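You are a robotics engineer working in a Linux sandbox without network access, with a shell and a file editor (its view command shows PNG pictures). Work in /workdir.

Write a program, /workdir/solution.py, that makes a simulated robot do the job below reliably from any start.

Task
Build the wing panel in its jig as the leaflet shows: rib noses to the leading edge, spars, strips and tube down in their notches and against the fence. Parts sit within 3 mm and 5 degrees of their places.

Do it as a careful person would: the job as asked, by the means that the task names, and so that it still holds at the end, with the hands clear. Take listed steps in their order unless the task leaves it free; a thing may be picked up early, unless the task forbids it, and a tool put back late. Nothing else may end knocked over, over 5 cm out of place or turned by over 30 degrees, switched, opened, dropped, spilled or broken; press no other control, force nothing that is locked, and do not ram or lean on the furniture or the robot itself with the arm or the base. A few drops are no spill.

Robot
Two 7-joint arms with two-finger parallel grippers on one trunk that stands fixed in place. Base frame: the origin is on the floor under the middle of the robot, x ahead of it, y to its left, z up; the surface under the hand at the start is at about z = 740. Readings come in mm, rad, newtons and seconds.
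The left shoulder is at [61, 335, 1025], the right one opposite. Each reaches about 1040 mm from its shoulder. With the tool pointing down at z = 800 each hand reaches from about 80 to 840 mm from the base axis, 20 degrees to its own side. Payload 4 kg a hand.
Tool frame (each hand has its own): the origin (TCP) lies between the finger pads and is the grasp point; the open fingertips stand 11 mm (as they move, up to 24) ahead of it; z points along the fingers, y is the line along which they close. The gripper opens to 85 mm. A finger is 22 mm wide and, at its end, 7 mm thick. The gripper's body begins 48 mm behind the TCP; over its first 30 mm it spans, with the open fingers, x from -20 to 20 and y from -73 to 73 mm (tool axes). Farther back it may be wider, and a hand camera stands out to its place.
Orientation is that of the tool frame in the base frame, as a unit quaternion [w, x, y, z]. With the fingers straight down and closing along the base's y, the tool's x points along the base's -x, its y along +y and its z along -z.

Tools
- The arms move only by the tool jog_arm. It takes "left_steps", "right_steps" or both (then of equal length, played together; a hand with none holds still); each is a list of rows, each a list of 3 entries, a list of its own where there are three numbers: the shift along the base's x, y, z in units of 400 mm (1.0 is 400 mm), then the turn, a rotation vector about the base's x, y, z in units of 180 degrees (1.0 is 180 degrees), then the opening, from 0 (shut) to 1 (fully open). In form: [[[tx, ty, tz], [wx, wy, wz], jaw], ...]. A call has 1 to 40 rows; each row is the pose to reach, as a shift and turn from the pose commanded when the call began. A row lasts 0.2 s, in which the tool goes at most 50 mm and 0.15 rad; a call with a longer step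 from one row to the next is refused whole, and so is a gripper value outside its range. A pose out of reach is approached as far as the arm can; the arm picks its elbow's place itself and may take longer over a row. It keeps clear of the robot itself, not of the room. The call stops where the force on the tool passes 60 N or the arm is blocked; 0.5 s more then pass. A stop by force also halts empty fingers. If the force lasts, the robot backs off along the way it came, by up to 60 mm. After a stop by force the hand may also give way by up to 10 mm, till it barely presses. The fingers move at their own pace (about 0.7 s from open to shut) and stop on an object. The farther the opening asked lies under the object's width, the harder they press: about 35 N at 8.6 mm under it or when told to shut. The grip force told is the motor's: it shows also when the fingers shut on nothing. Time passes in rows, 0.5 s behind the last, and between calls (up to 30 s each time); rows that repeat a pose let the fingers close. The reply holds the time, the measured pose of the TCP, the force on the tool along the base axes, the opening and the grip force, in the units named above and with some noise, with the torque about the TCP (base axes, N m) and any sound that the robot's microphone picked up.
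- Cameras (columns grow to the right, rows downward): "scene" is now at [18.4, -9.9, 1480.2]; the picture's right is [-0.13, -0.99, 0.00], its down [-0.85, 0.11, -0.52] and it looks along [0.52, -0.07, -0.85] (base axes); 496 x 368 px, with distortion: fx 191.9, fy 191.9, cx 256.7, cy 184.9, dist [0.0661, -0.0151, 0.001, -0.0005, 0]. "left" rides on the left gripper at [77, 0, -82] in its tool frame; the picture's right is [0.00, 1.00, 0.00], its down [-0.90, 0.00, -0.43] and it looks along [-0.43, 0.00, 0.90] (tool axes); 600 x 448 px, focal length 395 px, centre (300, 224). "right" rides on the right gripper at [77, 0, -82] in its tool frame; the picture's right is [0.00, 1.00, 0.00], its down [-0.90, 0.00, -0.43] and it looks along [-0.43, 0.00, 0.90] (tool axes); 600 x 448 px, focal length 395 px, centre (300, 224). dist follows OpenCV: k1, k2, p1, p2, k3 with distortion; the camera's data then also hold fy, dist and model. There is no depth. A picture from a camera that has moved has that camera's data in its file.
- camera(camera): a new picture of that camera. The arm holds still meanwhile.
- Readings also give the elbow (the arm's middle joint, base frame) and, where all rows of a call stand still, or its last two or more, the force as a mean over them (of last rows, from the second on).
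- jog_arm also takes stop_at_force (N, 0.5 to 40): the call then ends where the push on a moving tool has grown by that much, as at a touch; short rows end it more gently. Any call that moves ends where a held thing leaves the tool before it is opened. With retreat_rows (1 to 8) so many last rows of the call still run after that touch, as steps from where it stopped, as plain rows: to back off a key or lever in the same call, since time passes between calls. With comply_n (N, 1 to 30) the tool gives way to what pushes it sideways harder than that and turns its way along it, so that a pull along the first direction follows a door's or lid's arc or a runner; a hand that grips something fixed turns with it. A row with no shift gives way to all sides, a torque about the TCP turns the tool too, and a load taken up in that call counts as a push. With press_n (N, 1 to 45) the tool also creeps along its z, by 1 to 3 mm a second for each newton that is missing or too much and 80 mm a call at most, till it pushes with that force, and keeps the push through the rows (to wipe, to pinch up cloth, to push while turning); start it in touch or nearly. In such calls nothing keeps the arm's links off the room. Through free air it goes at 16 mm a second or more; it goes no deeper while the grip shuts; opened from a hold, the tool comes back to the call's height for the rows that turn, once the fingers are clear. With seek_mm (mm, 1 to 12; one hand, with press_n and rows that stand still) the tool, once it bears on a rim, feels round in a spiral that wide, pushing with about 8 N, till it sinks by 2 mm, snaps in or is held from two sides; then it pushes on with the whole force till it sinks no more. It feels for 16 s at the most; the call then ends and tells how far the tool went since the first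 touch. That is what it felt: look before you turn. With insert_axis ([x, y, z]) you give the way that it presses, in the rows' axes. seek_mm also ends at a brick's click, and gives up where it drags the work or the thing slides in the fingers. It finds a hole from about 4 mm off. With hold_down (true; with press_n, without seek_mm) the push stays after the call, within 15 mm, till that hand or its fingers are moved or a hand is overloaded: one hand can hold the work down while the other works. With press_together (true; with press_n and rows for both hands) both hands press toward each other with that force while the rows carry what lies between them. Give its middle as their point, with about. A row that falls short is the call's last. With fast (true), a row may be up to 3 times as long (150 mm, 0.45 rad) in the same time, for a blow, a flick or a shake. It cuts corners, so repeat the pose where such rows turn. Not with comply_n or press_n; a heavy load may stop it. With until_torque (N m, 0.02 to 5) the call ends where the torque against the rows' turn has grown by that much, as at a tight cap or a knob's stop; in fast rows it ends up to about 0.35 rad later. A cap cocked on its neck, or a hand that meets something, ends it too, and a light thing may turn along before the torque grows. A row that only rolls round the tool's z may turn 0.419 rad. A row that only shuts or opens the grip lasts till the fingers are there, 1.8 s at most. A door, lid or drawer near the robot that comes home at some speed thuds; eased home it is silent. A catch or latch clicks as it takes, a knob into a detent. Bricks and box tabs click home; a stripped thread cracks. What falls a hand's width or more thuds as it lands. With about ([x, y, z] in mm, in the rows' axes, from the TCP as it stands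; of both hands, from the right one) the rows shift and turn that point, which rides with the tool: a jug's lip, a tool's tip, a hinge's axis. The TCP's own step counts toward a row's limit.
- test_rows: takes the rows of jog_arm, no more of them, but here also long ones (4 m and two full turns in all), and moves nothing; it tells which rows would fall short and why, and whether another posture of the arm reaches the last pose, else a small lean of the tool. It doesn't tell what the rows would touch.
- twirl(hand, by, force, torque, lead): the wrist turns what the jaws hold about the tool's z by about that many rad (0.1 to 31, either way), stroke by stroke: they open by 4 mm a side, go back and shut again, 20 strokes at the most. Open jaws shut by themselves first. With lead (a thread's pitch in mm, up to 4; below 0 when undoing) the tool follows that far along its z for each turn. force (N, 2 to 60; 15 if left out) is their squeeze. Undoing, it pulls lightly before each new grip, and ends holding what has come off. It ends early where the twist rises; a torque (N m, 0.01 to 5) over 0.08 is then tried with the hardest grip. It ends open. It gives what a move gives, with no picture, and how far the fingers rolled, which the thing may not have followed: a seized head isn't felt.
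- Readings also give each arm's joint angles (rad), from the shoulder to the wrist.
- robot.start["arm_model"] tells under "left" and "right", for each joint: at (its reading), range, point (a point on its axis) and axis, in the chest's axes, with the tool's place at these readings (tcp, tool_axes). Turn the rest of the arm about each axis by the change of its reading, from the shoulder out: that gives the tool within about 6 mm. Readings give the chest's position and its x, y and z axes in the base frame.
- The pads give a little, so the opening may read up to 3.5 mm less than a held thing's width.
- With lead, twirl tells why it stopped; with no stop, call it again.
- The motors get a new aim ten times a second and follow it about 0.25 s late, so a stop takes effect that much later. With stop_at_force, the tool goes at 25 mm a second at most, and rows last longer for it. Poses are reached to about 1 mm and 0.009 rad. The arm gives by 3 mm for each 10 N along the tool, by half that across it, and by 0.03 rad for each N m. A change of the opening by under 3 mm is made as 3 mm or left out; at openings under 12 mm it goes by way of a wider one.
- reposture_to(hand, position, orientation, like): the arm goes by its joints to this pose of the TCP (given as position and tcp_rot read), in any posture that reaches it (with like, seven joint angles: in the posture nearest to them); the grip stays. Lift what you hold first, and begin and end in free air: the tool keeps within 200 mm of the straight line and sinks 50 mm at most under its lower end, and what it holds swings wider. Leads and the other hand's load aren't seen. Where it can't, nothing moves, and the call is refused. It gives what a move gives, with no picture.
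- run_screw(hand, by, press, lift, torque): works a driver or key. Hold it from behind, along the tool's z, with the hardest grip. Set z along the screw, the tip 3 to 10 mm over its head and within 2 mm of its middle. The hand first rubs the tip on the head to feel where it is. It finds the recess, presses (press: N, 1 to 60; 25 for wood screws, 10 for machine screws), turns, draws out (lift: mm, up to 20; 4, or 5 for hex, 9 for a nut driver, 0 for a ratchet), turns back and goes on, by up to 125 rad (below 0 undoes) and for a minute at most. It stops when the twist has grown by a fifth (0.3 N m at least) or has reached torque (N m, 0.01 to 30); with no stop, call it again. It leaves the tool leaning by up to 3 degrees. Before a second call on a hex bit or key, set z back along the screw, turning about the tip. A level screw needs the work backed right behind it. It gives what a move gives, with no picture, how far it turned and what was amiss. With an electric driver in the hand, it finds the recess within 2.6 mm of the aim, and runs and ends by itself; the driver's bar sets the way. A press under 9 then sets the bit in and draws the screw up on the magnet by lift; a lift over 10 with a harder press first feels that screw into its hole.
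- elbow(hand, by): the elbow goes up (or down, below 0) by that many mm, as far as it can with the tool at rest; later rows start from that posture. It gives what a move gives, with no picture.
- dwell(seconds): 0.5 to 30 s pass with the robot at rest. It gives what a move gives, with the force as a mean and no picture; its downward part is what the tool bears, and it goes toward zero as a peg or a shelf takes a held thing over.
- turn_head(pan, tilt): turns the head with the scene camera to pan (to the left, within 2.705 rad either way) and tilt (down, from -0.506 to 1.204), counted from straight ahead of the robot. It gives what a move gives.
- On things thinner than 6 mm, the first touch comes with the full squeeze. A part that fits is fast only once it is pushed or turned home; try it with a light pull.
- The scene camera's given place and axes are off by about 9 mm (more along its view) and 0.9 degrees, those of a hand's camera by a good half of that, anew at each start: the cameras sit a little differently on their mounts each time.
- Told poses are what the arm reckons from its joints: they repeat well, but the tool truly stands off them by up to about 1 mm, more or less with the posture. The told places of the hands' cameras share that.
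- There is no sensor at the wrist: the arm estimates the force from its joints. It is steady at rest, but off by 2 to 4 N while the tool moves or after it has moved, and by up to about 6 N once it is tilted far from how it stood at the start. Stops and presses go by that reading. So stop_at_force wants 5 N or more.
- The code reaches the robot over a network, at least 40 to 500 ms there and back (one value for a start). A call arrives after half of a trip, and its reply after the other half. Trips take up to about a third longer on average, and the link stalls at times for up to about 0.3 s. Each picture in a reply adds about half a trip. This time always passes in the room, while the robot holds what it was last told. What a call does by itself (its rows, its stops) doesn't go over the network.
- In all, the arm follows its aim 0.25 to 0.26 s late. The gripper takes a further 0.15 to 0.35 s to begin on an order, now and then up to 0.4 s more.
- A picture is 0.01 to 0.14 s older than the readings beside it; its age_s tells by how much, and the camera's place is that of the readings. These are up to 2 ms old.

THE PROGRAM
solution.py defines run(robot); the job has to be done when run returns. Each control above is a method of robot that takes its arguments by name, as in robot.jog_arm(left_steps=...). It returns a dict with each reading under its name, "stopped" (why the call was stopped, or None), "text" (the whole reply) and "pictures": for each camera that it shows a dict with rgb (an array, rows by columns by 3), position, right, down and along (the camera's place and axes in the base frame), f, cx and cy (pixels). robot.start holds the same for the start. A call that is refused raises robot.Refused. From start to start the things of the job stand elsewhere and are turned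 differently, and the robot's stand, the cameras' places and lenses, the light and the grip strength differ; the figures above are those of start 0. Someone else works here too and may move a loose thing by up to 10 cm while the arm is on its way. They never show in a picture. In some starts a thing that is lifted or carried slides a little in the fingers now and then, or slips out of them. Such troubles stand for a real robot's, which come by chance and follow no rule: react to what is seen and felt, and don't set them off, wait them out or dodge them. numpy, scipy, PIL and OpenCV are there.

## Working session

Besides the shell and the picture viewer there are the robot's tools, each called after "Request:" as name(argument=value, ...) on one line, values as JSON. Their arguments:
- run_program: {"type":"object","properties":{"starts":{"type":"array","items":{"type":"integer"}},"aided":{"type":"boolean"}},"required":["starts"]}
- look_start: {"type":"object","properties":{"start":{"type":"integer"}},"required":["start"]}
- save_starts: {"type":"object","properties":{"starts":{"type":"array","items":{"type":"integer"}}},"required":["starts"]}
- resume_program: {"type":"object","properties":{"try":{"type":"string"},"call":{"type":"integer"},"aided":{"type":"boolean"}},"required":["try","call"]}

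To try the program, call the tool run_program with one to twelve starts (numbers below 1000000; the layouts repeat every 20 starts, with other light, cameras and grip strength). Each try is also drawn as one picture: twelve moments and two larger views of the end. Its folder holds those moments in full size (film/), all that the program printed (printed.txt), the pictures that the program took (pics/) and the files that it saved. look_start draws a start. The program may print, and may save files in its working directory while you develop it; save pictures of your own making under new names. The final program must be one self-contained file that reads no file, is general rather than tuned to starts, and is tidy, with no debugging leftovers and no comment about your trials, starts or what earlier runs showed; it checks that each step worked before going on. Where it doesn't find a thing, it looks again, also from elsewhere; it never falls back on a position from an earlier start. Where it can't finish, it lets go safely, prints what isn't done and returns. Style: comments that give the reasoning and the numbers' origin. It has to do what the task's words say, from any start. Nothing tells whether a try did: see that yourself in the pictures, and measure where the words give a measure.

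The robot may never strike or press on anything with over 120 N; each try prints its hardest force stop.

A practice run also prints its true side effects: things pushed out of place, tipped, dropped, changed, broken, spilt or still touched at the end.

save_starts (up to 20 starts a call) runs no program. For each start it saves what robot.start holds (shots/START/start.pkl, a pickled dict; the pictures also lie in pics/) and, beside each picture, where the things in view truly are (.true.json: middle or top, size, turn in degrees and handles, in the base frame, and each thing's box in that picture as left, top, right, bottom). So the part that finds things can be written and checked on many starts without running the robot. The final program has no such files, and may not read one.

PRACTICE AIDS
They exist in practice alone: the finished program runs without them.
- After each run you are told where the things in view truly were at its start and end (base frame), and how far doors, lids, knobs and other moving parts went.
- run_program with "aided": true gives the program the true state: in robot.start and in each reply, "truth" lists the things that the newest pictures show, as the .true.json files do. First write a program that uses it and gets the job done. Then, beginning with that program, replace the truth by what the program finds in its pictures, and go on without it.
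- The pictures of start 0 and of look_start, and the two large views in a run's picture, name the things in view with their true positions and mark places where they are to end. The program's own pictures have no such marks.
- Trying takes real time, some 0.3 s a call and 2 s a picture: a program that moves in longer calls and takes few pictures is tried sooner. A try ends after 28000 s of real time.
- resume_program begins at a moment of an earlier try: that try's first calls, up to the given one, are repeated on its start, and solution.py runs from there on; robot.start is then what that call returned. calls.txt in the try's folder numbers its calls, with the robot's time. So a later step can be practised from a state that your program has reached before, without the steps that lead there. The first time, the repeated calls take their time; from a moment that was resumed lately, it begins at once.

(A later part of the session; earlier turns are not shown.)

```bash
cd /workdir && cat src/e_arm.py src/f_parts.py
```

```text
# ---------------------------------------------------------------------------------------------
# The arms.
# ---------------------------------------------------------------------------------------------
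CAMERA = Pose((77, 0, -82), turn("y", -25.5) @ turn("z", 90))     # in the tool's frame
# The first six joints (degrees) with the hand ahead of its shoulder and the elbow out.
POSTURE = [-50, 45, -65, 90, 40, 80]
SWIVEL = 55.0       # how far the elbow is usually turned outward from straight up


class Arm:
    """One arm with its gripper and camera. It takes and gives poses in the jig's frame; each arm
    has its own idea of where that is, which cancels most of its errors."""

    def __init__(self, robot, side):
        self.robot, self.side = robot, side
        self.sign = 1 if side == "left" else -1
        self.reply = robot.start
        self.jig = Pose()
        self.commanded = self.pose      # in the base frame; a call's rows count from it
        self.jaw = 85.0
        self.mount, self.gains = np.zeros(6), np.full(3, 1 / 230)
        self.load = None
        model = robot.start["arm_model"][side]
        chest = Pose(robot.start["chest position"], np.array(robot.start["chest axes"]).T)
        self.points, self.axes = chest(model["point"]), np.array(model["axis"]) @ chest.R.T
        self.zero, self.range = np.array(model["at"]), np.array(model["range"])
        self.tool = self.pose
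        self.shoulder = self.points[1]

    @property
    def pose(self):
        w, x, y, z = self.reply[self.side + "_tcp_rot"]
        return self.jig.inv @ Pose(self.reply[self.side + "_position"],
                                   Rotation.from_quat((x, y, z, w)).as_matrix())

    @property
    def aim(self):
        return self.jig.inv @ self.commanded

    @property
    def home(self):
        """The waiting place: high in front of its own shoulder, out of the other arm's way."""
        return self.jig.inv @ Pose((430, 400 * self.sign, 1010), hand_axes(180))

    @property
    def width(self):
        return self.reply[self.side + "_width"]

    def twist(self, pose):
        """About where the last joint stands (degrees), and the heading at which it is at zero:
        when the camera looks back at the shoulder, but for the 35 degrees that the elbow
        stands out to the side."""
        wrist = pose((0, 0, -WRIST)) - self.jig.inv(self.shoulder)
        middle = np.degrees(np.arctan2(wrist[1], wrist[0])) + 180 - 35 * self.sign
        return wrap(hand_angles(pose.R)[0] - middle), middle

    def angles(self, pose):
        """Yaw, lean and roll, the yaw unwound so that no turn passes the last joint's stop."""
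        return np.r_[sum(self.twist(pose)), hand_angles(pose.R)[1:]]

    def reaches(self, pose):
        """The wrist is neither too far, nor folded up, nor at the trunk, and the last joint is
        off its stops."""
        wrist = self.jig(pose((0, 0, -WRIST)))
        return (290 < np.linalg.norm(wrist - self.shoulder) < REACH and np.hypot(*wrist[:2]) > 240
                and abs(self.twist(pose)[0]) < 150)

    def links(self, joints):
        """For these joint angles, in the base frame: the tool's pose, and each joint's point and
        axis."""
        turns = Rotation.from_rotvec(self.axes * (joints - self.zero)[:, None]).as_matrix()
        moved, points, axes = Pose(), [], []
        for point, axis, R in zip(self.points, self.axes, turns):
            points.append(moved(point))
            axes.append(moved.R @ axis)
            moved = moved @ Pose(point - R @ point, R)
        return moved @ self.tool, np.array(points), np.array(axes)

    def posture(self, pose, swivel=SWIVEL):
        """Joint angles for the pose with the elbow out, or None if they would lie near a stop or
        the hand would point along the forearm, where it cannot turn freely."""
        goal = self.jig @ pose
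        reach = goal((0, 0, -WRIST)) - self.shoulder
        left = np.cross((0, 0, 1), reach)
        # Normal of the plane through shoulder, elbow and wrist.
        normal = Rotation.from_rotvec(-self.sign * swivel * reach / np.linalg.norm(reach),
                                      degrees=True).apply(left / np.linalg.norm(left))
        joints = np.radians(POSTURE + [-self.sign * self.twist(pose)[0]])
        for _ in range(40):
            tool, points, axes = self.links(joints)
            # An angle counts like the arc that it makes at 300 mm.
            miss = np.r_[goal.p - tool.p, 300 * Rotation.from_matrix(goal.R @ tool.R.T).as_rotvec(),
                         normal @ (self.shoulder - points[3])]
            if np.abs(miss).max() < 0.5:
                joints = np.radians(wrap(np.degrees(joints)))
                room = np.minimum(joints - self.range[:, 0], self.range[:, 1] - joints).min()
                return joints if room > 0.15 and joints[5] > 0.3 else None
            rates = np.c_[np.cross(axes, tool.p - points), 300 * axes,
                          np.cross(axes, points[3] - points) @ normal * (np.arange(7) < 3)]
            step = np.linalg.solve(rates @ rates.T + 100 * np.eye(7), rates @ miss)
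            joints = joints + step * min(1.0, 0.4 / np.abs(step).max())
        return None

    def works_at(self, pose):
        """Whether the arm moves freely at the pose and above it."""
        return all(self.reaches(at) and any(self.posture(at, swivel) is not None
                                            for swivel in (SWIVEL, 30, 80))
                   for at in (pose, pose.shifted((0, 0, 55))))

    def line(self, start, goal, pace):
        """The rows' poses from start to goal. A row may turn 0.15 rad (8.6 degrees) at the most;
        a large turn goes the way round that the last joint allows."""
        gap, a, b = start.gap(goal), self.angles(start), self.angles(goal)
        small = np.linalg.norm(gap[3:]) < 20
        turning = np.linalg.norm(gap[3:]) if small else np.abs(b - a).sum()
        count = int(np.ceil(max(1, np.linalg.norm(gap[:3]) / pace, turning / 8)))
        return [start.nudged(gap * t) if small else
                Pose(start.p + (goal.p - start.p) * t, hand_axes(*(a + (b - a) * t)))
                for t in np.arange(1, count + 1) / count]

    def mind_load(self):
        if self.load and self.width < self.load.grip.width / 2:
            self.commanded = self.jig @ self.pose
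            raise Trouble("it slipped out of the fingers")

    def go(self, *waypoints, jaw=None, pace=45.0, rest=0, stop=None):
        """Straight lines through the waypoints at pace mm a row, then rest rows standing still.
        With stop (N) it halts at a touch. Returns why the robot stopped early, or None."""
        self.jaw = self.jaw if jaw is None else jaw
        path, last = [], self.aim
        for goal in waypoints:
            path += [self.jig @ pose for pose in self.line(last, goal, pace)]
            last = goal
        path += [path[-1]] * rest
        extra = {} if stop is None else {"stop_at_force": stop}
        for first in range(0, len(path), 40):
            start, chunk = self.commanded, path[first:first + 40]
            rows = [[((pose.p - start.p) / 400).tolist(),
                     (Rotation.from_matrix(pose.R @ start.R.T).as_rotvec() / np.pi).tolist(),
                     self.jaw / 85.0] for pose in chunk]
            self.reply = self.robot.jog_arm(**{self.side + "_steps": rows}, **extra)
            self.commanded, reached = chunk[-1], self.jig @ self.pose
            self.mind_load()
            miss = reached.gap(self.commanded)
            if self.reply["stopped"] and stop is not None and len(waypoints) == 1:
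                # After a touch the commanded pose stays on the line, as far as the tool got.
                way = (path[-1].p - start.p) / max(np.linalg.norm(path[-1].p - start.p), 1e-6)
                self.commanded = Pose(start.p + way * ((reached.p - start.p) @ way), start.R)
            elif self.reply["stopped"] or max(np.linalg.norm(miss[:3]) / 8,
                                              np.linalg.norm(miss[3:]) / 2) > 1:
                self.commanded = reached
            else:
                continue
            return self.reply["stopped"] or "it fell short"
        return None

    def move(self, *waypoints, **how):
        """As go, through free air, where nothing should stop the arm."""
        stopped = self.go(*waypoints, **how)
        if stopped:
            raise Trouble(f"the {self.side} arm did not get there: {stopped}")

    def fly(self, goal, exact=True, **how):
        """To the goal by a way that stays above everything on the table."""
        if self.aim.p[2] < FLYING - 1:
            self.move(self.aim.shifted((0, 0, FLYING - self.aim.p[2])), pace=30)
        stopped = self.go(goal.shifted((0, 0, max(0.0, FLYING - goal.p[2]))), goal, **how)
        if stopped and (exact or self.reply["stopped"]):
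            raise Trouble(f"the {self.side} arm did not get there: {stopped}")

    def grip(self, opening):
        """Sets the fingers; a row that does nothing else lasts till they are there."""
        self.go(self.aim, jaw=opening, rest=2)

    def settle(self, goal, yaw_within=0.3, tries=6):
        """The arm leaves out steps under about 1 mm and 0.5 degrees, so it lands a little off, and
        differently each time that it comes from farther away. Come again till it is close."""
        self.move(goal, rest=1)
        for _ in range(tries):
            off = self.pose.p - goal.p
            spin = Rotation.from_matrix(self.pose.R @ goal.R.T).as_rotvec(degrees=True)
            if np.abs(off).max() < 0.65 and abs(spin[2]) < yaw_within and np.abs(spin).max() < 0.45:
                break
            # Half of the miss is taken for a lasting offset of the commanded pose.
            drift = Rotation.from_rotvec(spin / 2, degrees=True).as_matrix()
            self.commanded = self.jig @ Pose(self.aim.p + off / 2, drift @ self.aim.R)
            self.move(Pose(goal.p + (0, 0, 4), turn("z", 1.3) @ goal.R), goal)

    def reposture(self, goal, swivel=SWIVEL):
        """Goes to the goal by the joints, if the robot can. Returns whether it set out."""
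        joints, pose = self.posture(goal, swivel), self.jig @ goal
        if joints is None:
            return False
        x, y, z, w = Rotation.from_matrix(pose.R).as_quat()
        try:
            self.reply = self.robot.reposture_to(hand=self.side, position=pose.p.tolist(),
                                                 orientation=[w, x, y, z], like=joints.tolist())
        except self.robot.Refused:
            return False
        there = not self.reply["stopped"] and np.linalg.norm(self.pose.p - goal.p) < 8
        self.commanded = pose if there else self.jig @ self.pose
        self.mind_load()
        return True

    def swing(self, goal, swivel=SWIVEL):
        """To a pose high above the table by the joints. Along straight lines the elbow drifts to
        where it likes; this way the posture is always a good one."""
        # On the way the tool may sink 50 mm.
        if self.aim.p[2] < FLYING + 29:
            self.go(self.aim.shifted((0, 0, FLYING + 30 - self.aim.p[2])), pace=30)
        # A turn that is too wide for one swing can mostly be made by way of the waiting place.
        if not (self.reposture(goal, swivel)
                or self.reposture(self.home) and self.reposture(goal, swivel)):
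            self.fly(goal, exact=False)

    def look(self):
        picture = self.robot.camera(camera=self.side)["pictures"][self.side]
        self.gains = white_balance(picture["rgb"], self.gains)
        return View(picture, self.jig, self.pose, self.width, self.mount, self.gains)

    def look_at(self, target, offset, yaw=180.0, show=None):
        """A picture of the target from about target + offset, the hand's heading about yaw, with
        the points show in it if that can be. Out of reach, the hand turns about the line of
        sight and draws toward its waiting place."""
        distance = np.linalg.norm(offset)
        homeward = (self.home.p - target - offset) * (1, 1, 0)
        homeward *= distance / max(np.linalg.norm(homeward), 1.0)
        options = []
        for step in np.arange(0, 1, 0.08):
            way = -(offset + step * homeward)
            way /= np.linalg.norm(way)
            for spin in range(-90, 91, 15):
                x, y, z = turn("z", -yaw - spin) @ way
                # The middle of what the fingers leave free lies 14 degrees off the tool's axis.
                roll = np.arcsin(np.clip(y / 0.97, -1, 1))
                lean = np.arctan2(x, -z) - np.arctan2(0.243, 0.97 * np.cos(roll))
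                axes = hand_axes(yaw + spin, np.degrees(lean), np.degrees(roll))
                pose = Pose(target - distance * way - axes @ CAMERA.p, axes)
                pose = pose.shifted(way * max(0.0, FLYING + 25 - pose.p[2]) / way[2])
                if axes[2, 2] < -0.7 and self.reaches(pose):
                    q = (pose @ CAMERA).inv([target] if show is None else show)
                    # The free part of the picture, in focal lengths from its middle.
                    outside = (np.abs(q[:, :2] / q[:, 2:] - (0, -0.17)) - (0.73, 0.37)).max()
                    options.append((step + abs(spin) / 150 + 4 * max(outside, 0), pose))
        for _, pose in sorted(options, key=lambda option: option[0]):
            if self.posture(pose) is not None:
                self.swing(pose)
                # Pictures are a little older than the readings, so come to rest first.
                self.go(self.aim, jaw=85.0, rest=2)
                return self.look()
        raise Trouble(f"the {self.side} hand cannot get a view of that place")


# ---------------------------------------------------------------------------------------------
# The leaflet's steps.
# ---------------------------------------------------------------------------------------------
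CARRY = 64.0        # a carried part's underside above the plan: 24 over the fence
HOVER = 50.0        # where it is measured: near the plan's lines, but clear of all if it has slid


class Stock:
    """Where a kind of part is laid out: the hand on that side, the middle and half size of the
    area, the height above the table, and the turns in which the parts usually lie."""

    def __init__(self, side, middle, half, rest, angles):
        self.side, self.half, self.angles = side, np.array(half, float), angles
        self.middle = np.array([*middle, rest - BOARD])


RACK = Stock("right", (-20, -380), (200, 200), 15.3, np.arange(-45, 46, 2))
RAILS = Stock("left", (0, 330), (190, 170), 12.3, np.arange(60, 121, 1))
STOCKS = {"ply": RACK, "balsa": RACK, "spar": RAILS, "strip": RAILS, "leading": RAILS,
          "trailing": RAILS,
          "tube": Stock("left", (-190, 60), (140, 330), 0, np.arange(0, 180, 3)),
          "tip": Stock("right", (-190, -160), (140, 330), 0, np.arange(0, 360, 3))}


class Part:
    """A part and how to handle it. place is its pose in the jig. The fingers may take it at any
    of the spots along it, best first, their tips coming down to toe above its underside. In the
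    jig the tips have to stay above floor; if need be the part slides the rest."""

    def __init__(self, name, kind, place, spots, toe, floor=2.0):
        self.name, self.kind, self.place = name, kind, place
        self.spots, self.toe, self.floor = spots, toe, floor
        self.solid, self.stock = SOLIDS[kind], STOCKS[kind]
        self.stick, self.rib = self.solid.long == 1, kind in ("ply", "balsa")
        self.carry = HOVER if self.rib else CARRY       # a rib does not pass over the fence
        # The ways to lay it in one place, rolled and end for end, and those that look the same.
        spine, corners = self.solid.spine, self.solid.corners
        self.variants = [spine @ Pose(R=turn("zx", (about, roll))) @ spine.inv
                         for roll in (0, 90, 180, 270) for about in (0, 180)]
        self.symmetries = [variant for variant in self.variants
                           if cKDTree(corners).query(variant(corners))[0].max() < 0.1]
        self.keyed = len(self.symmetries) < len(self.variants)
        # Spots that will do for lifting it or handing it over.
        self.holds = np.array([0, 1, -1, 2, -2, 3, -3]) / 4 * self.solid.box[1][self.solid.long]

    def doubt(self, along=0.0, across=0.0, up=0.0, roll=0.0, pitch=0.0, yaw=0.0, side=0):
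        """Freedoms for fit_solid, named as the part lies with that side up."""
        axes = np.abs(np.rint(self.solid.spine.R @ turn("x", side)))
        return np.r_[axes @ (along, across, up), axes @ (roll, pitch, yaw)]

    def heading(self, pose):
        return (pose @ self.solid.spine).yaw

    def distance(self, a, b):
        """How far the corner that moves most lies apart in two poses."""
        corners = self.solid.corners
        return min(np.linalg.norm((a @ same)(corners) - b(corners), axis=1).max()
                   for same in self.symmetries)

    def in_stock(self, pose):
        """Whether it rests as it was laid out."""
        return any((pose @ same).R[2, 2] > 0.96 and abs((pose @ same).p[2] - self.stock.middle[2]) < 3
                   for same in self.symmetries)


class Grip:
    """A way to hold a part: at a spot along it, from its top (side 0) or from so many degrees
    round it. With hand 180 the camera is on the other side; lean and roll tilt the hand."""

    def __init__(self, part, spot, side=0, hand=0, lean=0, roll=0):
        self.side = side
        self.final = side == 0 and spot in part.spots       # it can be put in with this grip
        frame = Pose(spot * np.eye(3)[part.solid.long], part.solid.spine.R @ turn("x", side))
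        section = frame.inv(part.solid.points)
        section = section[np.abs(section[:, 0]) < 11]
        low, high = section.min(0), section.max(0)
        _, self.width, height = high - low
        # Slanted faces, as the tip has, need more room.
        self.opening = self.width + (14 if part.kind == "tip" else 9) + 0.45 * abs(roll)
        toe = min(part.toe, max(height - 8, 1.2)) if side == 0 else max(height - 13, -3)
        # How much higher the fingers may stay if they meet something.
        self.spare = height - toe - min(5, height / 2)
        axes = turn("x", roll) @ hand_axes(hand, lean)
        # The pad's middle, 9 mm behind its tip, is at the spot and its lowest corner at toe.
        pad = np.array([0, (low[1] + high[1]) / 2,
                        low[2] + toe + 11 * abs(axes[2, 0]) - 9 * axes[2, 2]])
        self.point, self.up = frame(pad), frame.R @ turn("x", roll)[:, 2]
        self.tool = frame @ Pose(pad - (FINGERTIP - 9) * axes[:, 2], axes)
        # Where the fingertips are clear of any part, and well back from there.
        self.over = self.tool.shifted(32 * self.up)
        self.away = self.over @ Pose((0, 0, -70))

    def clears(self, other):
        """Whether two hands can hold the part with these grips at once, and come and go."""
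        pairs = [(self.tool, other.tool), (self.over, other.tool), (self.tool, other.over)]
        return not any(inside((b.inv @ a)(hand_points(self.opening)), hand_boxes(other.opening), 10)
                       for a, b in pairs)


def leaflet():
    """The parts in the leaflet's order."""
    y = FENCE_Y - 165.0             # the middle of a stick whose end is at the fence
    bays = [20, 60, -20, -60]       # midway between two ribs, and near a stick's middle
    crest = [13, 38, -12]           # where a rib is high and has no notch
    ends = [62, -35, -60]
    # The fence stands 5 mm from the first rib and the last rib 5 mm from the tip, too near for a
    # finger: it stays above them. The tip is held at its rear, where that rib is lowest. The
    # finger at the lower spar thickens upward and would meet the front comb.
    return ([Part("lower spar", "spar", level(27, y, BED), bays, 1.0, floor=14.5),
             Part("rib 1", "ply", level(0, STATIONS[0], BED), crest, 16.5, floor=FENCE_TOP + 1)]
            + [Part(f"rib {k + 1}", "ply" if k < 3 else "balsa", level(0, STATIONS[k], BED),
                    crest + ends, 14.0, floor=20.5) for k in range(1, 9)]
            + [Part("leading edge", "leading", level(81.5, y, BED), bays, 0.0),
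               Part("trailing edge", "trailing", level(-88, y, BED), bays, -4.0),
               Part("joiner tube", "tube", level(-1, y + 115, BED + 13), [-16, 24], 1.2),
               Part("wing tip", "tip", level(0, -181.5, BED), [-64], 3.5, floor=26.0),
               Part("top spar", "spar", level(27, y, BED + 19.7), bays, -3.0),
               Part("front strip", "strip", level(55, y, BED + 17.3), bays, -3.0),
               Part("rear strip", "strip", level(-38, y, BED + 13.3), bays, -3.0)])
```

```bash
cd /workdir && sed -n 1,300p src/g_build.py
```

```text
# ---------------------------------------------------------------------------------------------
# The job.
# ---------------------------------------------------------------------------------------------
ATTEMPTS = 8
FIXTURES = [(Pose(), block(*box)) for box in JIG_BOXES[:3]]


class Load:
    """A part in a hand: the grip, its pose in the tool's frame, and the pose it was taken from."""

    def __init__(self, arm, part, grip, held, origin):
        self.arm, self.part, self.grip, self.held, self.origin = arm, part, grip, held, origin

    @property
    def pose(self):
        return self.arm.pose @ self.held

    @property
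    def ready(self):
        return self.grip.final and self.arm.side == self.part.stock.side

    def raise_to(self, height):
        """Straight up till its lowest corner is that high; slowly while it may be in a slot."""
        rise = height - (self.arm.aim @ self.held)(self.part.solid.corners)[:, 2].min()
        if rise > 1:
            self.arm.move(self.arm.aim.shifted((0, 0, min(rise, 15))), pace=5)
        if rise > 16:
            self.arm.move(self.arm.aim.shifted((0, 0, rise - 15)))

    def release(self):
        up, self.arm.load = self.pose.R @ self.grip.up, None
        self.arm.grip(self.grip.width + 5)
        self.arm.move(self.arm.aim.shifted(16 * up), pace=4)


class Builder:
    def __init__(self, robot):
        self.robot = robot
        self.arms = {side: Arm(robot, side) for side in ("left", "right")}
        self.parts, self.placed = leaflet(), []
        # Each arm's errors change a little with its posture: the jig as last seen from close by.
        self.local = {side: Pose() for side in self.arms}
        self.skews = {}
        self.before = {}    # each arm's survey of the table as it was at the start
        self.tried = []     # for the present step: which hand has gone for which point,
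        self.failed = []    # and the finds that could not be picked up

    def other(self, arm):
        return self.arms["left" if arm.side == "right" else "right"]

    def park(self, arm):
        if np.linalg.norm(arm.aim.p - arm.home.p) > 20:
            arm.swing(arm.home)

    # -- Getting ready --------------------------------------------------------------------------

    def find_jig(self):
        """The jig's rough pose in the base frame, from the head's camera."""
        for pan in (None, 0.0, 0.4, -0.4):
            if pan is not None:
                self.robot.turn_head(pan=pan, tilt=0.95)
            picture = self.robot.camera(camera="scene")["pictures"]["scene"]
            jig, score = spot_jig(View(picture), (550, 0, TABLE_GUESS + BOARD), (350, 550))
            if score > 0.6:
                return jig
        raise Trouble("the jig is not to be seen")

    def calibrate(self, arm):
        """Finds the camera's true mount and the jig's true pose, from all round."""
        views = []
        for attempt in range(3):
            # Heading, and how far the camera stands along it and above the plan.
            for yaw, ahead, up in ((180, 50, 255), (-90, -125, 190), (180, -105, 195), (90, 80, 235)):
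                yaw *= arm.sign
                target = np.array([-10.0, (60 - 50 * attempt) * arm.sign, 0])
                views.append(arm.look_at(target, turn("z", yaw) @ (ahead, 0, up), yaw))
            try:
                arm.mount, jig, misfit = calibrate(views)
            except Trouble:
                continue
            if misfit < 1.5:
                arm.jig = arm.jig @ jig
                return
        raise Trouble(f"the {arm.side} camera's pictures of the jig do not agree")

    def survey(self, arm):
        """Three pictures of the arm's half of the table, always from the same places."""
        return [arm.look_at(np.array([-50.0, 150 * arm.sign, 0]), np.array([x, y * arm.sign, z]))
                for x, y, z in ((-250, 0, 420), (-30, 170, 450), (-50, -130, 440))]

    def prepare(self):
        for arm in self.arms.values():
            arm.swing(arm.home)
        jig = self.find_jig()
        for arm in self.arms.values():
            arm.jig = jig
            self.calibrate(arm)
            self.before[arm.side] = self.survey(arm)
            self.park(arm)

    # -- Finding a part -------------------------------------------------------------------------

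    def look_across(self, arm, part, pose, offset):
        """A picture with the part lying from left to right in it, from the offset (ahead, to the
        left and up, as the camera faces)."""
        yaw = min((part.heading(pose) + way for way in (90, -90)),
                  key=lambda yaw: abs(arm.twist(Pose(pose.p, hand_axes(yaw)))[0]))
        return arm.look_at(pose(part.solid.spine.p), turn("z", yaw) @ offset, yaw,
                           pose(part.solid.corners))

    def examine(self, arm, part, rough):
        """The exact pose, from a close look, and how clearly it shows (0 to 2)."""
        view = self.look_across(arm, part, rough, (-110, 0, 235))
        fits = []
        for about in (0, 180) if part.keyed and part.kind != "tip" else (0,):
            # A rib that was jolted stays leaning in its slot.
            for lean in (0, -12, 12) if part.rib else (0,):
                pose = rough @ Pose(R=turn("z", about) @ turn("x", lean))
                doubt = part.doubt(along=0 if part.stick else 16, across=7, yaw=3.5)
                pose, clear = fit_solid([view], part.solid, pose, doubt)
                if part.stick:
                    pose, clear = fit_solid([view], part.solid, find_ends(view, part.solid, pose),
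                                            part.doubt(along=3, across=2, yaw=0.5))
                # Without its ends, the tube could be a stretch of any stick.
                endless = part.kind == "tube" and clear[1] < 0.5
                fits.append((pose, clear.sum() - 0.15 * (lean != 0) - endless))
        pose, score = max(fits, key=lambda fit: fit[1])
        return pose, score * colour_suits(view, part.kind, pose)

    def locate(self, arm, part):
        """Yields parts of that kind in the stock. It looks from one place after another, at last
        for parts in any turn. A true part shows at 0.9 or more and other things at under 0.7;
        poor light lowers both."""
        stock = part.stock
        count = sum(other.kind == part.kind for other in self.parts[len(self.placed):])
        self.park(self.other(arm))
        for n, shift in enumerate([(0, 0), (0, 130), (0, -130), (-110, 0), (110, 0)]):
            view = arm.look_at(stock.middle + (*shift, 0), np.array([-90.0, 0, 480]))
            angles = stock.angles if n < 3 else np.arange(0, 180 * (1 + (part.kind == "tip")), 1.5)
            found = spot(view, part.kind, stock.middle, stock.half, angles, max(count, 3))
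            # Of those that show well, the one nearest to the jig need not pass over the others.
            well = sum(score > 0.75 * found[0][0] for score, _ in found[:count])
            found[:well] = sorted(found[:well], key=lambda find: abs(find[1].p[1]))
            for score, rough in found[:3]:
                if score > 0.2:
                    pose, score = self.examine(arm, part, rough)
                    if score > 0.85 - 0.04 * n:
                        yield pose

    def hunt(self, arm, part, near):
        """Yields parts of that kind that may lie anyhow. It looks for what is new on the arm's half
        of the table, and then closely from four sides. The part was last at the pose near."""
        solid, known = part.solid, self.obstacles()
        points = np.concatenate([at(thing.points) for at, thing in known])
        self.park(self.other(arm))
        survey = [Clues(view, part.kind, known, before)
                  for view, before in zip(self.survey(arm), self.before[arm.side])]
        # What has fallen lies near where it fell.
        found = sorted(((score - 0.0005 * np.linalg.norm(pose.p - near.p), pose)
                        for score, pose in find_strays(survey, solid, points) if score > 0.25),
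                       key=lambda find: -find[0])
        for _, pose in found[:3]:
            distance = 290 if part.stick else 240
            views = [self.look_across(arm, part, pose, distance * np.array(way)) for way in
                     ((-0.5, 0, 0.87), (-0.1, 0.4, 0.91), (0.35, 0, 0.94), (-0.1, -0.4, 0.91))]
            score, pose = refine_stray([Clues(view, part.kind, known) for view in views], solid, pose)
            if score > 0.33 and distinct([(score, pose)], solid, points):
                # A stick's outline says little about its roll; the edges within it say more.
                fits = [fit_solid(views, solid, pose @ variant, part.doubt(3, 2, 2, 8, 1, 1),
                                  solid.spine.p, known)
                        for variant in part.variants[:8 if part.kind == "leading" else 1]]
                yield max(fits, key=lambda fit: fit[1][0])[0]

    def find(self, part, near):
        """The part's pose. near is where it was last, if it has been touched or has fallen. A find
        that could not be picked up before is taken again only if there is no other."""
        arm = self.arms[part.stock.side]
        searches = [self.locate(arm, part), self.hunt(arm, part, near or part.place),
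                    self.hunt(self.other(arm), part, near or part.place)]
        if near and not part.in_stock(near):
            searches.insert(1, searches.pop(0))
        again = None
        for pose in chain(*searches):
            if not any(part.solid.meets(pose, old) for old in self.failed):
                return pose
            again = again or pose
        if again is None:
            raise Trouble("it is not to be found")
        return again

    # -- Taking it ------------------------------------------------------------------------------

    def free(self, tool, opening):
        """Whether the hand at this pose is clear of the table, the jig and what is built."""
        points, (low, high) = tool(hand_points(opening)), BOARD_BOX
        if points[:, 2].min() < -BOARD or inside(points, JIG_BOXES + [((*low, -20), (*high, 0))]):
            return False
        return not any(inside(tool.inv(done.place(done.solid.points)), hand_boxes(opening))
                       for done in self.placed)

    def fits_place(self, part, grip):
        """Whether the part's own arm can put it in with this grip."""
        arm = self.arms[part.stock.side]
        return grip.final and arm.works_at(part.place @ grip.tool)

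    def choose_grip(self, part, pose):
        """The arm, the part's pose (one that is alike from several sides may count any way round)
        and the grip: as upright as reach and neighbours allow, and where it has not failed."""
        options = []
        for turned in (pose @ same for same in part.symmetries):
            for side in (0, 90, -90, 180):
                _, across, up = ((turned @ part.solid.spine).R @ turn("x", side))[2]
                if up < 0.55:
                    continue
                # The hand follows a roll by up to 25 degrees; the pads square up the rest.
                roll = np.degrees(np.arctan2(across, up))
                roll = -(roll - np.clip(roll, -25, 25))
                for n, spot_ in enumerate([*part.spots, *part.holds] if side == 0 else part.holds):
                    point = turned(Grip(part, spot_, side).point)
                    cost = 12 * n + 2 * abs(roll) + 100 * (side != 0 or spot_ not in part.spots)
                    cost += 40 * sum(np.linalg.norm(point - old) < 12 for _, old in self.tried)
                    options += [(cost + abs(lean) + hand / 9, turned, (spot_, side, hand, lean, roll))
                                for hand in (0, 180) for lean in range(-44, 45, 2)]
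        own = self.arms[part.stock.side]
        # The other hand has to pass it on, but a part on its side has to be passed on anyway.
        options = [(cost + (0 if arm is own else 150 if how[1] == 0 else -30)
                    + 15 * sum(arm is old for old, _ in self.tried), arm, turned, how)
                   for cost, turned, how in options for arm in self.arms.values()]
        for _, arm, turned, how in sorted(options, key=lambda option: option[0]):
            grip = Grip(part, *how)
            if (arm.works_at(turned @ grip.tool)
                    and (arm is not own or not grip.final or self.fits_place(part, grip))
                    and self.free(turned @ grip.tool.shifted(grip.spare * grip.up), grip.opening - 4)):
                return arm, turned, grip
        raise Trouble("the fingers cannot get at it")

    def last_look(self, arm, part, pose, grip):
        """From over the grip, where the part really is, and how clearly it shows there."""
        arm.settle(pose @ grip.over)
        view = arm.look()
        doubt = part.doubt(along=0 if part.stick else 3, across=5, yaw=1.5, side=grip.side)
        fits = [fit_solid([view], part.solid, pose, doubt, grip.point)]
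        # The leading edge's round side shows best from straight above.
        if part.kind == "leading" and grip.side == 0:
            fits.append(fit_solid([view], part.solid, fits[0][0] @ part.variants[1], doubt))
            if fits[1][1][0] > max(fits[0][1][0] + 0.1, 0.5):
                del fits[0]
        return fits[0][0], fits[0][1][0]

    def clasp(self, arm, part, pose, grip):
        """Goes from over the grip onto the part and shuts the fingers on it. Returns the load, or
        None if something is in the way."""
        arm.settle(pose @ grip.over, 0.5)
        goal = pose @ grip.tool
        if arm.go(goal, pace=5, stop=8) and np.linalg.norm(arm.pose.p - goal.p) > grip.spare:
            return arm.move(pose @ grip.over, pace=5)
        arm.grip(0)
        if not -min(2.5, grip.width / 2) < arm.width - grip.width < 1.2 + grip.width / 20:
            raise Trouble(f"the fingers shut to {arm.width:.1f} mm, not {grip.width:.1f}")
        # The pads have centred the part and turned it parallel to themselves.
        held = arm.pose.inv @ pose @ Pose(grip.point)
        across = held.R @ part.solid.spine.R @ turn("x", grip.side)[:, 1]
        square_up = Rotation.align_vectors([(0, np.sign(across[1]), 0)], [across])[0].as_matrix()
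        held = Pose(held.p * (1, 0, 1), square_up @ held.R) @ Pose(-grip.point)
        arm.load = Load(arm, part, grip, held, pose)
        return arm.load

    def pick(self, part, pose):
        for _ in range(4):
            arm, pose, grip = self.choose_grip(part, pose)
            self.tried.append((arm, pose(grip.point)))
            self.park(self.other(arm))
            if arm.side != part.stock.side:
                arm.swing((pose @ grip.over).shifted((0, 0, FLYING)))
            arm.fly(pose @ grip.over, jaw=grip.opening)
            # Someone may have moved it meanwhile.
            seen, clear = self.last_look(arm, part, pose, grip)
            if clear < 0.35:
                raise Trouble("it no longer lies where it was")
            pose, turned = seen, seen.R[:, 0] @ pose.R[:, 0] < 0
            if not turned and self.clasp(arm, part, pose, grip):
                arm.load.raise_to(part.carry)
                return arm.load
        raise Trouble("the fingers meet something on the way to it")

    def meeting(self, load, grip):
        """A pose of the part above the jig at which both hands have their grips, and the swivel
        of each elbow for it; None if there is none."""
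        tools = {load.arm.side: load.held.inv, self.other(load.arm).side: grip.tool}
        left, right = (tools[side]((0, 0, -WRIST)) for side in ("left", "right"))
        middle = (load.grip.point + grip.point) / 2
        # Each wrist goes to its own side, and both above the part.
        axes = Rotation.align_vectors([left - right, (left + right) / 2 - middle + grip.up],
                                      [(0, 1, 0), (0, 0, 1)], [np.inf, 1])[0].as_matrix()
        where = load.arm.jig.inv((470, 0, load.arm.jig.p[2] + 200))
        for yaw, pitch in sorted(((yaw, pitch) for yaw in range(-40, 41, 20)
                                  for pitch in range(-180, 180, 15)), key=np.linalg.norm):
            pose = Pose(where, turn("yz", (pitch, yaw))) @ Pose(middle, axes).inv
```

```bash
cd /workdir && sed -n 300,560p src/g_build.py; cat dev.py drop2.py mkd2.sh mk.sh
```

```text
            pose = Pose(where, turn("yz", (pitch, yaw))) @ Pose(middle, axes).inv
            swivels = {side: next((swivel for swivel in (SWIVEL, 30, 5, 80) if all(
                self.arms[side].posture(pose @ tool @ Pose((0, 0, -back)), swivel) is not None
                for back in (0, 100))), None) for side, tool in tools.items()}
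            if None not in swivels.values() and pose(load.part.solid.corners)[:, 2].min() > 90:
                return pose, swivels
        return None

    def plan_hand_over(self, load):
        """The other hand's grip and their meeting. The part's own hand takes it as it goes in; the
        other hand takes it so that the own hand can do that next."""
        part = load.part
        finals = [Grip(part, spot_, 0, hand, lean) for spot_ in part.spots for hand in (0, 180)
                  for lean in sorted(range(-44, 45, 4), key=abs)]
        finals = [grip for grip in finals if self.fits_place(part, grip)]
        giving_back = load.arm.side != part.stock.side
        between = (Grip(part, spot_, 0, hand, lean) for lean in (60, -60, 30, -30)
                   for spot_ in part.holds for hand in (0, 180))
        for grip in finals if giving_back else between:
            if grip.clears(load.grip) and (giving_back or any(f.clears(grip) for f in finals)):
                meeting = self.meeting(load, grip)
                if meeting:
                    return grip, *meeting
        raise Trouble("the hands cannot pass it between them")

    def hand_over(self, load):
        """Passes the part to the other hand, to right it after a fall."""
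        giver, taker, part = load.arm, self.other(load.arm), load.part
        grip, pose, swivels = self.plan_hand_over(load)
        load.raise_to(FLYING + 30)
        giver.swing(pose @ load.held.inv @ Pose((0, 0, -80)), swivels[giver.side])
        taker.grip(grip.opening + 6)
        taker.swing(pose @ grip.away, swivels[taker.side])
        giver.move(pose @ load.held.inv, pace=20)
        try:
            taker.move(load.pose @ grip.over, pace=10, stop=8)
            seen, clear = self.last_look(taker, part, load.pose, grip)
            plain = clear > 0.4 and part.distance(seen, load.pose) < 10
            taken = self.clasp(taker, part, seen if plain else load.pose, grip)
            if taken is None:
                raise Trouble("the hands are in each other's way")
        except Trouble:
            taker.grip(grip.opening)
            taker.go(pose @ grip.over, pose @ grip.away, pace=10)
            self.park(taker)
            raise
        taken.origin = load.origin
        load.release()
        giver.move(taken.pose @ load.grip.over, taken.pose @ load.grip.away, pace=15)
        self.park(giver)
        if taken.ready:
            taker.swing(level(-40, part.place.p[1], FLYING + 30) @ taken.held.inv)
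        return taken

    def put_back(self, load):
        """Sets the part down where it came from, tilting the hand by 25 degrees at the most."""
        arm = load.arm
        goal = load.origin @ load.held.inv
        if goal.R[2, 2] > -0.7:
            yaw, lean, roll = hand_angles(arm.aim.R)
            axes = hand_axes(yaw, *np.clip((lean, roll), -25, 25))
            goal = Pose(load.origin(load.part.solid.spine.p) - axes @ load.held(load.grip.point), axes)
        load.raise_to(CARRY)
        arm.move(goal.shifted((0, 0, CARRY + 10 - load.origin.p[2])), pace=30)
        arm.settle(goal.shifted((0, 0, 30)))
        arm.go(goal.shifted((0, 0, -1)), pace=3, stop=8)

    def let_go(self):
        """Frees the hands after some trouble. Returns where a part left them, if one did."""
        left_at = None
        for arm in self.arms.values():
            if arm.load:
                try:
                    arm.mind_load()
                    self.put_back(arm.load)
                except Trouble:
                    pass
                left_at, arm.load = arm.load.pose, None
            if arm.jaw == 0:
                arm.grip(arm.width + 5)
            if arm.aim.p[2] < FLYING:
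                arm.go(arm.aim.shifted((0, 0, FLYING - arm.aim.p[2])), pace=10)
        return left_at

    # -- Putting it in --------------------------------------------------------------------------

    def obstacles(self):
        return FIXTURES + [(part.place, part.solid) for part in self.placed]

    def fingers(self, arm):
        tool = self.local[arm.side].inv @ arm.pose
        return [(tool, block(*box)) for box in finger_boxes(arm.width)]

    def side_view(self, arm, part, pose):
        """A picture of the part at that pose over the jig, from aslant on the arm's side."""
        # A hand that points far along its forearm cannot turn freely, so aim short of the part.
        short, offset, yaw = (((-70, -40), (-160, -110, 270), 0) if part.stick else
                              ((0, 100 * arm.sign), (-40, 100 * arm.sign, 230), 180))
        view = arm.look_at(pose((*short, 8)), np.array(offset, float), yaw, pose(part.solid.corners))
        # In such postures the camera points up to half a degree off. The printed lines tell how,
        # until the ribs and edges hide them; by then each kind of view has been taken.
        told, key = view.camera, (arm.side, part.stick)
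        view.camera = told.nudged(self.skews.get(key, np.zeros(6)))
        if len(self.placed) < 10:
            covers = [(at, solid.box) for at, solid in self.obstacles() + [(pose, part.solid)]]
            jig, share = fit_jig(view, Pose(), covers, (7, 4, 2), (3.0, 0.5))
            if share > 0.7:
                view.camera = jig.inv @ view.camera
                self.skews[key] = told.gap(view.camera)
        return view

    def feel_fence(self, load):
        """Touches the fence with the stick's end, behind the ribs, to learn where that end is."""
        arm, part = load.arm, load.part

        def at(y, z):
            return self.local[arm.side] @ level(-90, part.place.p[1] + y, z) @ load.held.inv

        arm.move(Pose((at(-9, CARRY).p[0], *arm.aim.p[1:]), arm.aim.R), at(-9, CARRY), pace=30)
        arm.settle(at(-9, HOVER))
        arm.move(at(-9, 28), pace=5, stop=8)
        if not arm.go(at(9, 28), pace=0.6, stop=5):
            raise Trouble("its end did not meet the fence")
        error = -(part.place.inv @ self.local[arm.side].inv @ load.pose).p[1]
        load.held = load.held @ Pose((0, error, 0))
        arm.move(at(-3, 28), at(-3, HOVER), pace=12)
        # A finger has 7.5 mm to spare on either side between two ribs.
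        if abs(error) > 6:
            raise Trouble("it is held too near a rib's station")

    def measure(self, load):
        """With the part hovering over its place, finds how it sits in the fingers and where the
        jig is. The hand's own camera looks along the part and cannot tell whether it has slid
        down or tipped, so the other hand looks from the side."""
        arm, part = load.arm, load.part
        local = self.local[arm.side]
        # Farther forward, it would be seen against the bare table, which has its colour.
        hover = level(min(part.place.p[0], 27), part.place.p[1], HOVER)
        arm.settle(local @ hover @ load.held.inv, 0.15)
        side = self.side_view(self.other(arm), part, hover)
        own = arm.look()
        covers = [(at, solid.box) for at, solid in self.obstacles() + [(load.pose, part.solid)]]
        jig, share = fit_jig(own, local, covers)
        # The arm is not off by more than 1 mm and 0.3 degrees; then too few lines were in view.
        if share > 0.75 and np.all(np.abs(Pose().gap(jig)) < np.repeat((1.0, 0.3), 3)):
            under = hover.p * (1, 1, 0)
            x, y, z = jig(under)
            # Along a stick, the fence has been felt already.
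            y = local(under)[1] if part.stick else y
            local = self.local[arm.side] = level(x, y, z, jig.yaw) @ Pose(-under)
        pose, clear = fit_solid([side], part.solid, local.inv @ load.pose,
                                part.doubt(along=0 if part.stick else 4, up=9, pitch=5), load.grip.point,
                                self.obstacles() + self.fingers(arm))
        pose = local @ pose if clear[0] > 0.35 else load.pose
        doubt = part.doubt(along=0 if part.stick else 3, across=2.5, yaw=1)
        load.held = arm.pose.inv @ fit_solid([own], part.solid, pose, doubt, load.grip.point)[0]

    def lower(self, load):
        """Lowers the part into its place. Returns how far above its goal it stopped."""
        arm, part = load.arm, load.part
        local = self.local[arm.side]
        x, y, seat = part.place.p

        def at(z, aside=0.0):
            # A stick passes the fence's top 1 mm off and closes up to it on the way down.
            back = (z - seat) / (44 - seat) if part.stick else 0.0
            return local @ level(x + aside, y - back, z) @ load.held.inv

        tips = load.held.inv([(-11, 0, FINGERTIP), (11, 0, FINGERTIP)])[:, 2].min()
        # The two edges pass the ribs' ends a little outboard, or they would tip the ribs out.
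        aside = 1.6 * np.sign(x) if part.kind in ("leading", "trailing") else 0.0
        arm.settle(at(44, aside), 0.25 if part.rib else 0.12)
        stopped = None
        if aside:
            stopped = arm.go(at(17, aside), pace=3, stop=8)
            if not stopped:
                arm.move(at(16.5, aside / 8))
        # Go on till it is felt to sit, even if that is deeper than the pictures said.
        if not stopped:
            arm.go(at(max(seat - 10, part.floor - tips)), pace=2.5, stop=8)
        return (local.inv @ load.pose).p[2] - max(seat, part.floor - tips)

    def insert(self, load):
        for _ in range(3):
            if load.part.stick:
                self.feel_fence(load)
            else:
                load.arm.move(level(*load.part.place.p[:2], load.part.carry) @ load.held.inv, pace=30)
            self.measure(load)
            # A part that misses its slots stands on their rims, 7 mm or more too high.
            if self.lower(load) < 4:
                return load.release()
            load.raise_to(load.part.carry)
        raise Trouble("it does not go into its place")

    def seated(self, part):
        """Whether a look from the side shows the part down in its place."""
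        arm = self.arms["right"]
        self.park(self.other(arm))
        view = self.side_view(arm, part, part.place)
        # Edges of the jig run near by, so a pose farther off has to show clearly better.
        close, wide = (fit_solid([view], part.solid, part.place, part.doubt(3, up=up, pitch=pitch),
                                 others=self.obstacles()) for up, pitch in ((2.5, 0.5), (9, 3)))
        pose, clear = wide if wide[1][0] > close[1][0] + 0.1 else close
        # A rib shows by its notches. This view sets sticks up to 2 mm short of the fence.
        return (clear[int(part.rib)] > 0.4 and abs(pose.p[2] - part.place.p[2]) < 2.3
                and part.distance(pose, part.place) < 3.5)

    # -- The whole job --------------------------------------------------------------------------

    def install(self, part):
        near, self.tried, self.failed = None, [], []
        for attempt in range(ATTEMPTS):
            try:
                near = self.find(part, near)
                # The first look may have been a poor one, or it may have fallen into its place.
                # A hunt is up to 1.5 mm off, so one that stays near the limit gets the benefit.
                if part.distance(near, part.place) < 2.3 + 0.25 * attempt:
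                    return
                self.failed.append(near)
                load = self.pick(part, near)
                self.failed.pop()
                while not load.ready:
                    load = self.hand_over(load)
                self.insert(load)
                if self.seated(part):
                    return
                near = part.place
            except (Trouble, self.robot.Refused) as trouble:
                print(f"{part.name}: {trouble}")
                near = self.let_go() or near
        raise Trouble(f"the {part.name} could not be put in")

    def build(self):
        self.prepare()
        for part in self.parts:
            self.install(part)
            self.placed.append(part)


def run(robot):
    builder = Builder(robot)
    try:
        builder.build()
    except (Trouble, robot.Refused) as trouble:
        missing = [part.name for part in builder.parts[len(builder.placed):]]
        print(f"Stopped: {trouble}. Not done: {', '.join(missing)}.")
    for arm in builder.arms.values():
        builder.park(arm)


# ---- development logging (not part of the final program) ----
import pickle, traceback, time
np.set_printoptions(precision=2,suppress=True,linewidth=200)
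_f=open('log.txt','w'); _D={'views':[],'fits':[],'calls':[]}; _S={'part':None,'step':'','t':0,'truth':None,'b':None,'all':{},'rel':None}
def log(*a): _f.write(' '.join(map(str,a))+'\n'); _f.flush()
_print=print
def print(*a): _print(*a); log('PRINT',*a)
_KIND={'plywood rib':'ply','balsa rib':'balsa','trailing edge':'trailing','leading edge':'leading','carbon strip':'strip','spruce spar':'spar','brass joiner tube':'tube','wing tip':'tip'}
def _call(r,k,kw): return getattr(r,k)(**kw)
class _Robot:
    def __init__(s,r): s._r=r; s.start=r.start; s.Refused=r.Refused; s.n=0
    def __getattr__(s,k):
        def call(**kw):
            try: rep=_call(s._r,k,kw); s.n+=1
            except s.Refused as e: log('   REFUSED',s.n,_S['step'],k,str(e)[:130]); raise
            _S['t']=rep.get('time',_S['t']); T=rep.get('truth'); T=T['things'] if isinstance(T,dict) else T
            if T is not None: _S['truth']=T
            if k=='camera': _S['pic']=rep['pictures'][kw['camera']]
            _D['calls'].append(dict(n=s.n,call=k,part=_S['part'],step=_S['step'],truth=T,kw=kw,rep={q:v for q,v in rep.items() if q not in('pictures','truth','text')}))
            if rep.get('stopped'): log('    STOP',s.n,_S['step'],str(rep['stopped']).split('): ')[-1][:40])
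            for line in rep.get('text','').split('\n'):
                if 'sound' in line.lower() or 'thud' in line.lower(): log('    SOUND',s.n,line[:100])
            return rep
        return call
def _near(arm,kind,P):
    if not _S['truth']: return ''
    S=SOLIDS[kind]; W=arm.jig@P; c=W((S.box[0]+S.box[1])/2)
    t=min([t for t in _S['truth'] if _KIND.get(t['name'])==kind],key=lambda t:np.linalg.norm(t['centre']-c),default=None)
    return '' if t is None else f"T{np.round((t['centre']-c)@W.R,1)} y{wrap(t['yaw']+90-W.yaw):.0f} t{t['tilt']}"
_look=Arm.look
def look(arm):
    _S['arm']=arm; v=_look(arm); p=dict(_S['pic']); p['rgb']=cv2.imencode('.png',np.asarray(p['rgb']))[1]; v.n=len(_D['views']); v.arm=arm
    j7=np.degrees(arm.reply[arm.side+'_joint angles'][6]); miss=np.abs(arm.pose.gap(arm.aim)).max()
    if abs(j7)>160 or miss>2: log('   j7',round(j7),round(arm.twist(arm.pose)[0]),hand_angles(arm.pose.R),miss)
    _D['views'].append(dict(n=arm.robot.n,part=_S['part'],step=_S['step'],side=arm.side,pic=p,jig=(arm.jig.p,arm.jig.R),tool=(arm.pose.p,arm.pose.R),width=arm.width,mount=arm.mount,gains=arm.gains,truth=_S['truth'],q=arm.reply[arm.side+'_joint angles'],elbow=arm.reply[arm.side+'_elbow'],twist=arm.twist(arm.pose)[0]))
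    return v
Arm.look=look
_fit=fit_solid
def fit_solid(views,solid,pose,doubt,pivot=(0,0,0),others=(),**kw):
    out=_fit(views,solid,pose,doubt,pivot,others,**kw); P,sh=out[:2]; kind=[k for k in SOLIDS if SOLIDS[k] is solid][0]
    _D['fits'].append(dict(part=_S['part'],step=_S['step'],views=[v.n for v in views],cams=[(v.camera.p,v.camera.R) for v in views],kind=kind,start=(pose.p,pose.R),doubt=doubt,pivot=pivot,pose=(P.p,P.R),share=sh,others=[(a.p,a.R,s.outline,s.half,s.frame.p,s.frame.R) for a,s in others]))
    if _S['step'] not in('examine','find'): log('   fit',_S['step'],[v.n for v in views],(pose@Pose(pivot)).gap(P@Pose(pivot)),sh,_near(views[-1].arm,kind,P))
    return out
_fj=fit_jig
def fit_jig(view,jig,covers=(),*a,**kw):
    J,s=_fj(view,jig,covers,*a,**kw)
    if covers: log('   jig',view.n,Pose().gap(J),round(s,2))
    return J,s
_cal=calibrate
def calibrate(views):
    m,j,e=_cal(views); log('cal',m,j.p,round(j.yaw,2),round(e,2)); return m,j,e
_spot=spot
def spot(view,kind,*a,**kw):
    F=_spot(view,kind,*a,**kw); log('   spot',view.n,kind,[(round(s,2),*np.round([*P.p[:2],P.yaw]).astype(int).tolist()) for s,P in F]); return F
def _show(P): return np.round([*P.p,*Rotation.from_matrix(P.R).as_euler('ZYX',degrees=True)]).astype(int).tolist()
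_fs=find_strays
def find_strays(clues,solid,known):
    t=time.process_time(); F=_fs(clues,solid,known); views=[c.view for c in clues]; kind=[k for k in SOLIDS if SOLIDS[k] is solid][0]
    _D.setdefault('hunts',[]).append(dict(views=[v.n for v in views],kind=kind,known=known,found=[(s,P.p,P.R) for s,P in F],part=_S['part']))
    log('   strays',views[0].n,round(time.process_time()-t),[(round(s,2),_show(P),_near(views[0].arm,kind,P)) for s,P in F[:2]]); return F
_rs=refine_stray
def refine_stray(clues,solid,pose):
    s,P=_rs(clues,solid,pose); views=[c.view for c in clues]; kind=[k for k in SOLIDS if SOLIDS[k] is solid][0]
    _D.setdefault('refines',[]).append(dict(views=[v.n for v in views],kind=kind,start=(pose.p,pose.R),found=(s,P.p,P.R),part=_S['part']))
    log('   refine',views[0].n,round(s,2),_show(P),_near(views[0].arm,kind,P)); return s,P
def _wrap(name):
    f=getattr(Builder,name)
    def g(b,*a,**kw):
        old=_S['step']; _S['step']=name; k=len(_D['fits']); nv=len(_D['views'])
        if name=='install': _S['part']=a[0].name; log(f"{_S['t']:.0f}s call {b.robot.n}",a[0].name)
        if name=='feel_fence': h=a[0].held
        try: r=f(b,*a,**kw)
        except Trouble as e: log('   TROUBLE',b.robot.n,name,e); raise
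        finally: _S['step']=old
        if name=='examine': log('   examine',len(_D['views'])-1,round(r[1],2),[round(float(f['share'].sum()),2) for f in _D['fits'][k:]],a[2].gap(r[0]),_near(a[0],a[1].kind,r[0]))
        if name=='choose_grip': log('   grip',r[0].side,'side',r[2].side,hand_angles((r[1]@r[2].tool).R).round(),r[2].point.round())
        if name=='find' and (a[1] is not None or len(_D['views'])-nv>2): log('   FIND',b.robot.n,_show(r),_near(_S['arm'],a[0].kind,r))
        if name=='plan_hand_over': log('   PLAN',b.robot.n,r[0].point.round(),hand_angles((r[1]@a[0].held.inv).R).round(),hand_angles((r[1]@r[0].tool).R).round(),r[2])
        if name=='clasp': log('' if r else 'BLOCKED','   clasp',b.robot.n,a[0].width,(a[2]@a[3].tool).gap(a[0].pose)[:3].round(1),a[0].reply[a[0].side+'_contact_force'])
        if name=='seated' and not r: log('   UNSEATED')
        if name=='feel_fence': log('   fence',h.gap(a[0].held)[1].round(2))
        if name=='lower':
            arm,part=a[0].arm,a[0].part; P=b.local[arm.side].inv@a[0].pose
            log('   lower',b.robot.n,round(r,2),part.place.gap(P),arm.reply[arm.side+'_contact_force'],arm.width,_near(arm,part.kind,a[0].pose))
        return r
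    setattr(Builder,name,g)
for _n in [n for n in vars(Builder) if n[0]!='_' and n not in('other','park','obstacles','fingers','side_view','build','look_across','free','fits_place','meeting','hunt','locate')]: _wrap(_n)
_run=run
def run(robot):
    try: _run(_Robot(robot))
    except Exception: log('CRASH',[l.strip()[-40:] for l in traceback.format_exc().split('\n') if 'File' in l and ', in g' not in l][-4:],traceback.format_exc().split('\n')[-2]); _print(traceback.format_exc()[-80:])
    finally:
        log('end',_S['t']); pickle.dump(_D,open('data.pkl','wb'))

# ---- development: open the fingers on the way for a few parts, to practise the recovery ----
_rng=np.random.default_rng(int(time.time()*1000)%100000)
_names=[p.name for p in leaflet()]; _w=np.array([0.6 if 'rib' in n else 1.0 for n in _names])
_DROP={n:int(_rng.choice((2,2,2,3))) for n in _rng.choice(_names,NDROP,replace=False,p=_w/_w.sum())}; _seen={}
def _call(r,k,kw):
    part=_S['part']; arm=_S.get('arm')
    if k=='jog_arm' and part in _DROP and _S['step'] in('pick','insert','feel_fence'):
        key=[q for q in kw if q.endswith('_steps')][0]; arm=_S['b'].arms[key[:-6]]
        if arm.load:
            _seen[part]=_seen.get(part,0)+1
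            if _seen[part]==_DROP[part]:
                rows=kw[key]; n=int(_rng.integers(1,len(rows)+1)); rows=[list(x) for x in rows[:n]]; r.jog_arm(**{key:rows}); rows=[[[0,0,0],[0,0,0],0.0]]
                if _rng.random()<0.6:
                    ax=(arm.jig.R@Rotation.from_rotvec(np.array(kw[key][n-1][1])*np.pi).as_matrix()@arm.aim.R)[:,0]*_rng.choice((-1,1))
                    rows=[[[0,0,0.004*j],(ax*j*7/180).tolist(),0.0] for j in range(1,int(_rng.integers(2,7)))]; log('  TILT',len(rows)*7)
                r.jog_arm(**{key:rows+[[*rows[-1][:2],0.5]]}); rep=r.jog_arm(**{key:[[[0,0,0],[0,0,0],0.0]]*2}); log('  DROP',_seen[part],n,len(kw[key]))
                return dict(rep,stopped='dropped for practice')
    return getattr(r,k)(**kw)
_install=Builder.install
def install(b,part):
    _S['b']=b; _install(b,part)
Builder.install=install
ATTEMPTS=5
#!/bin/bash
(cat dev.py; echo "NDROP=$1"; cat drop2.py) > devdrop.py; ./mk.sh devdrop.py; python -c "import solution"
#!/bin/bash
# usage: mk.sh main.py
cat src/[a-y]_*.py "$1" > solution.py
```

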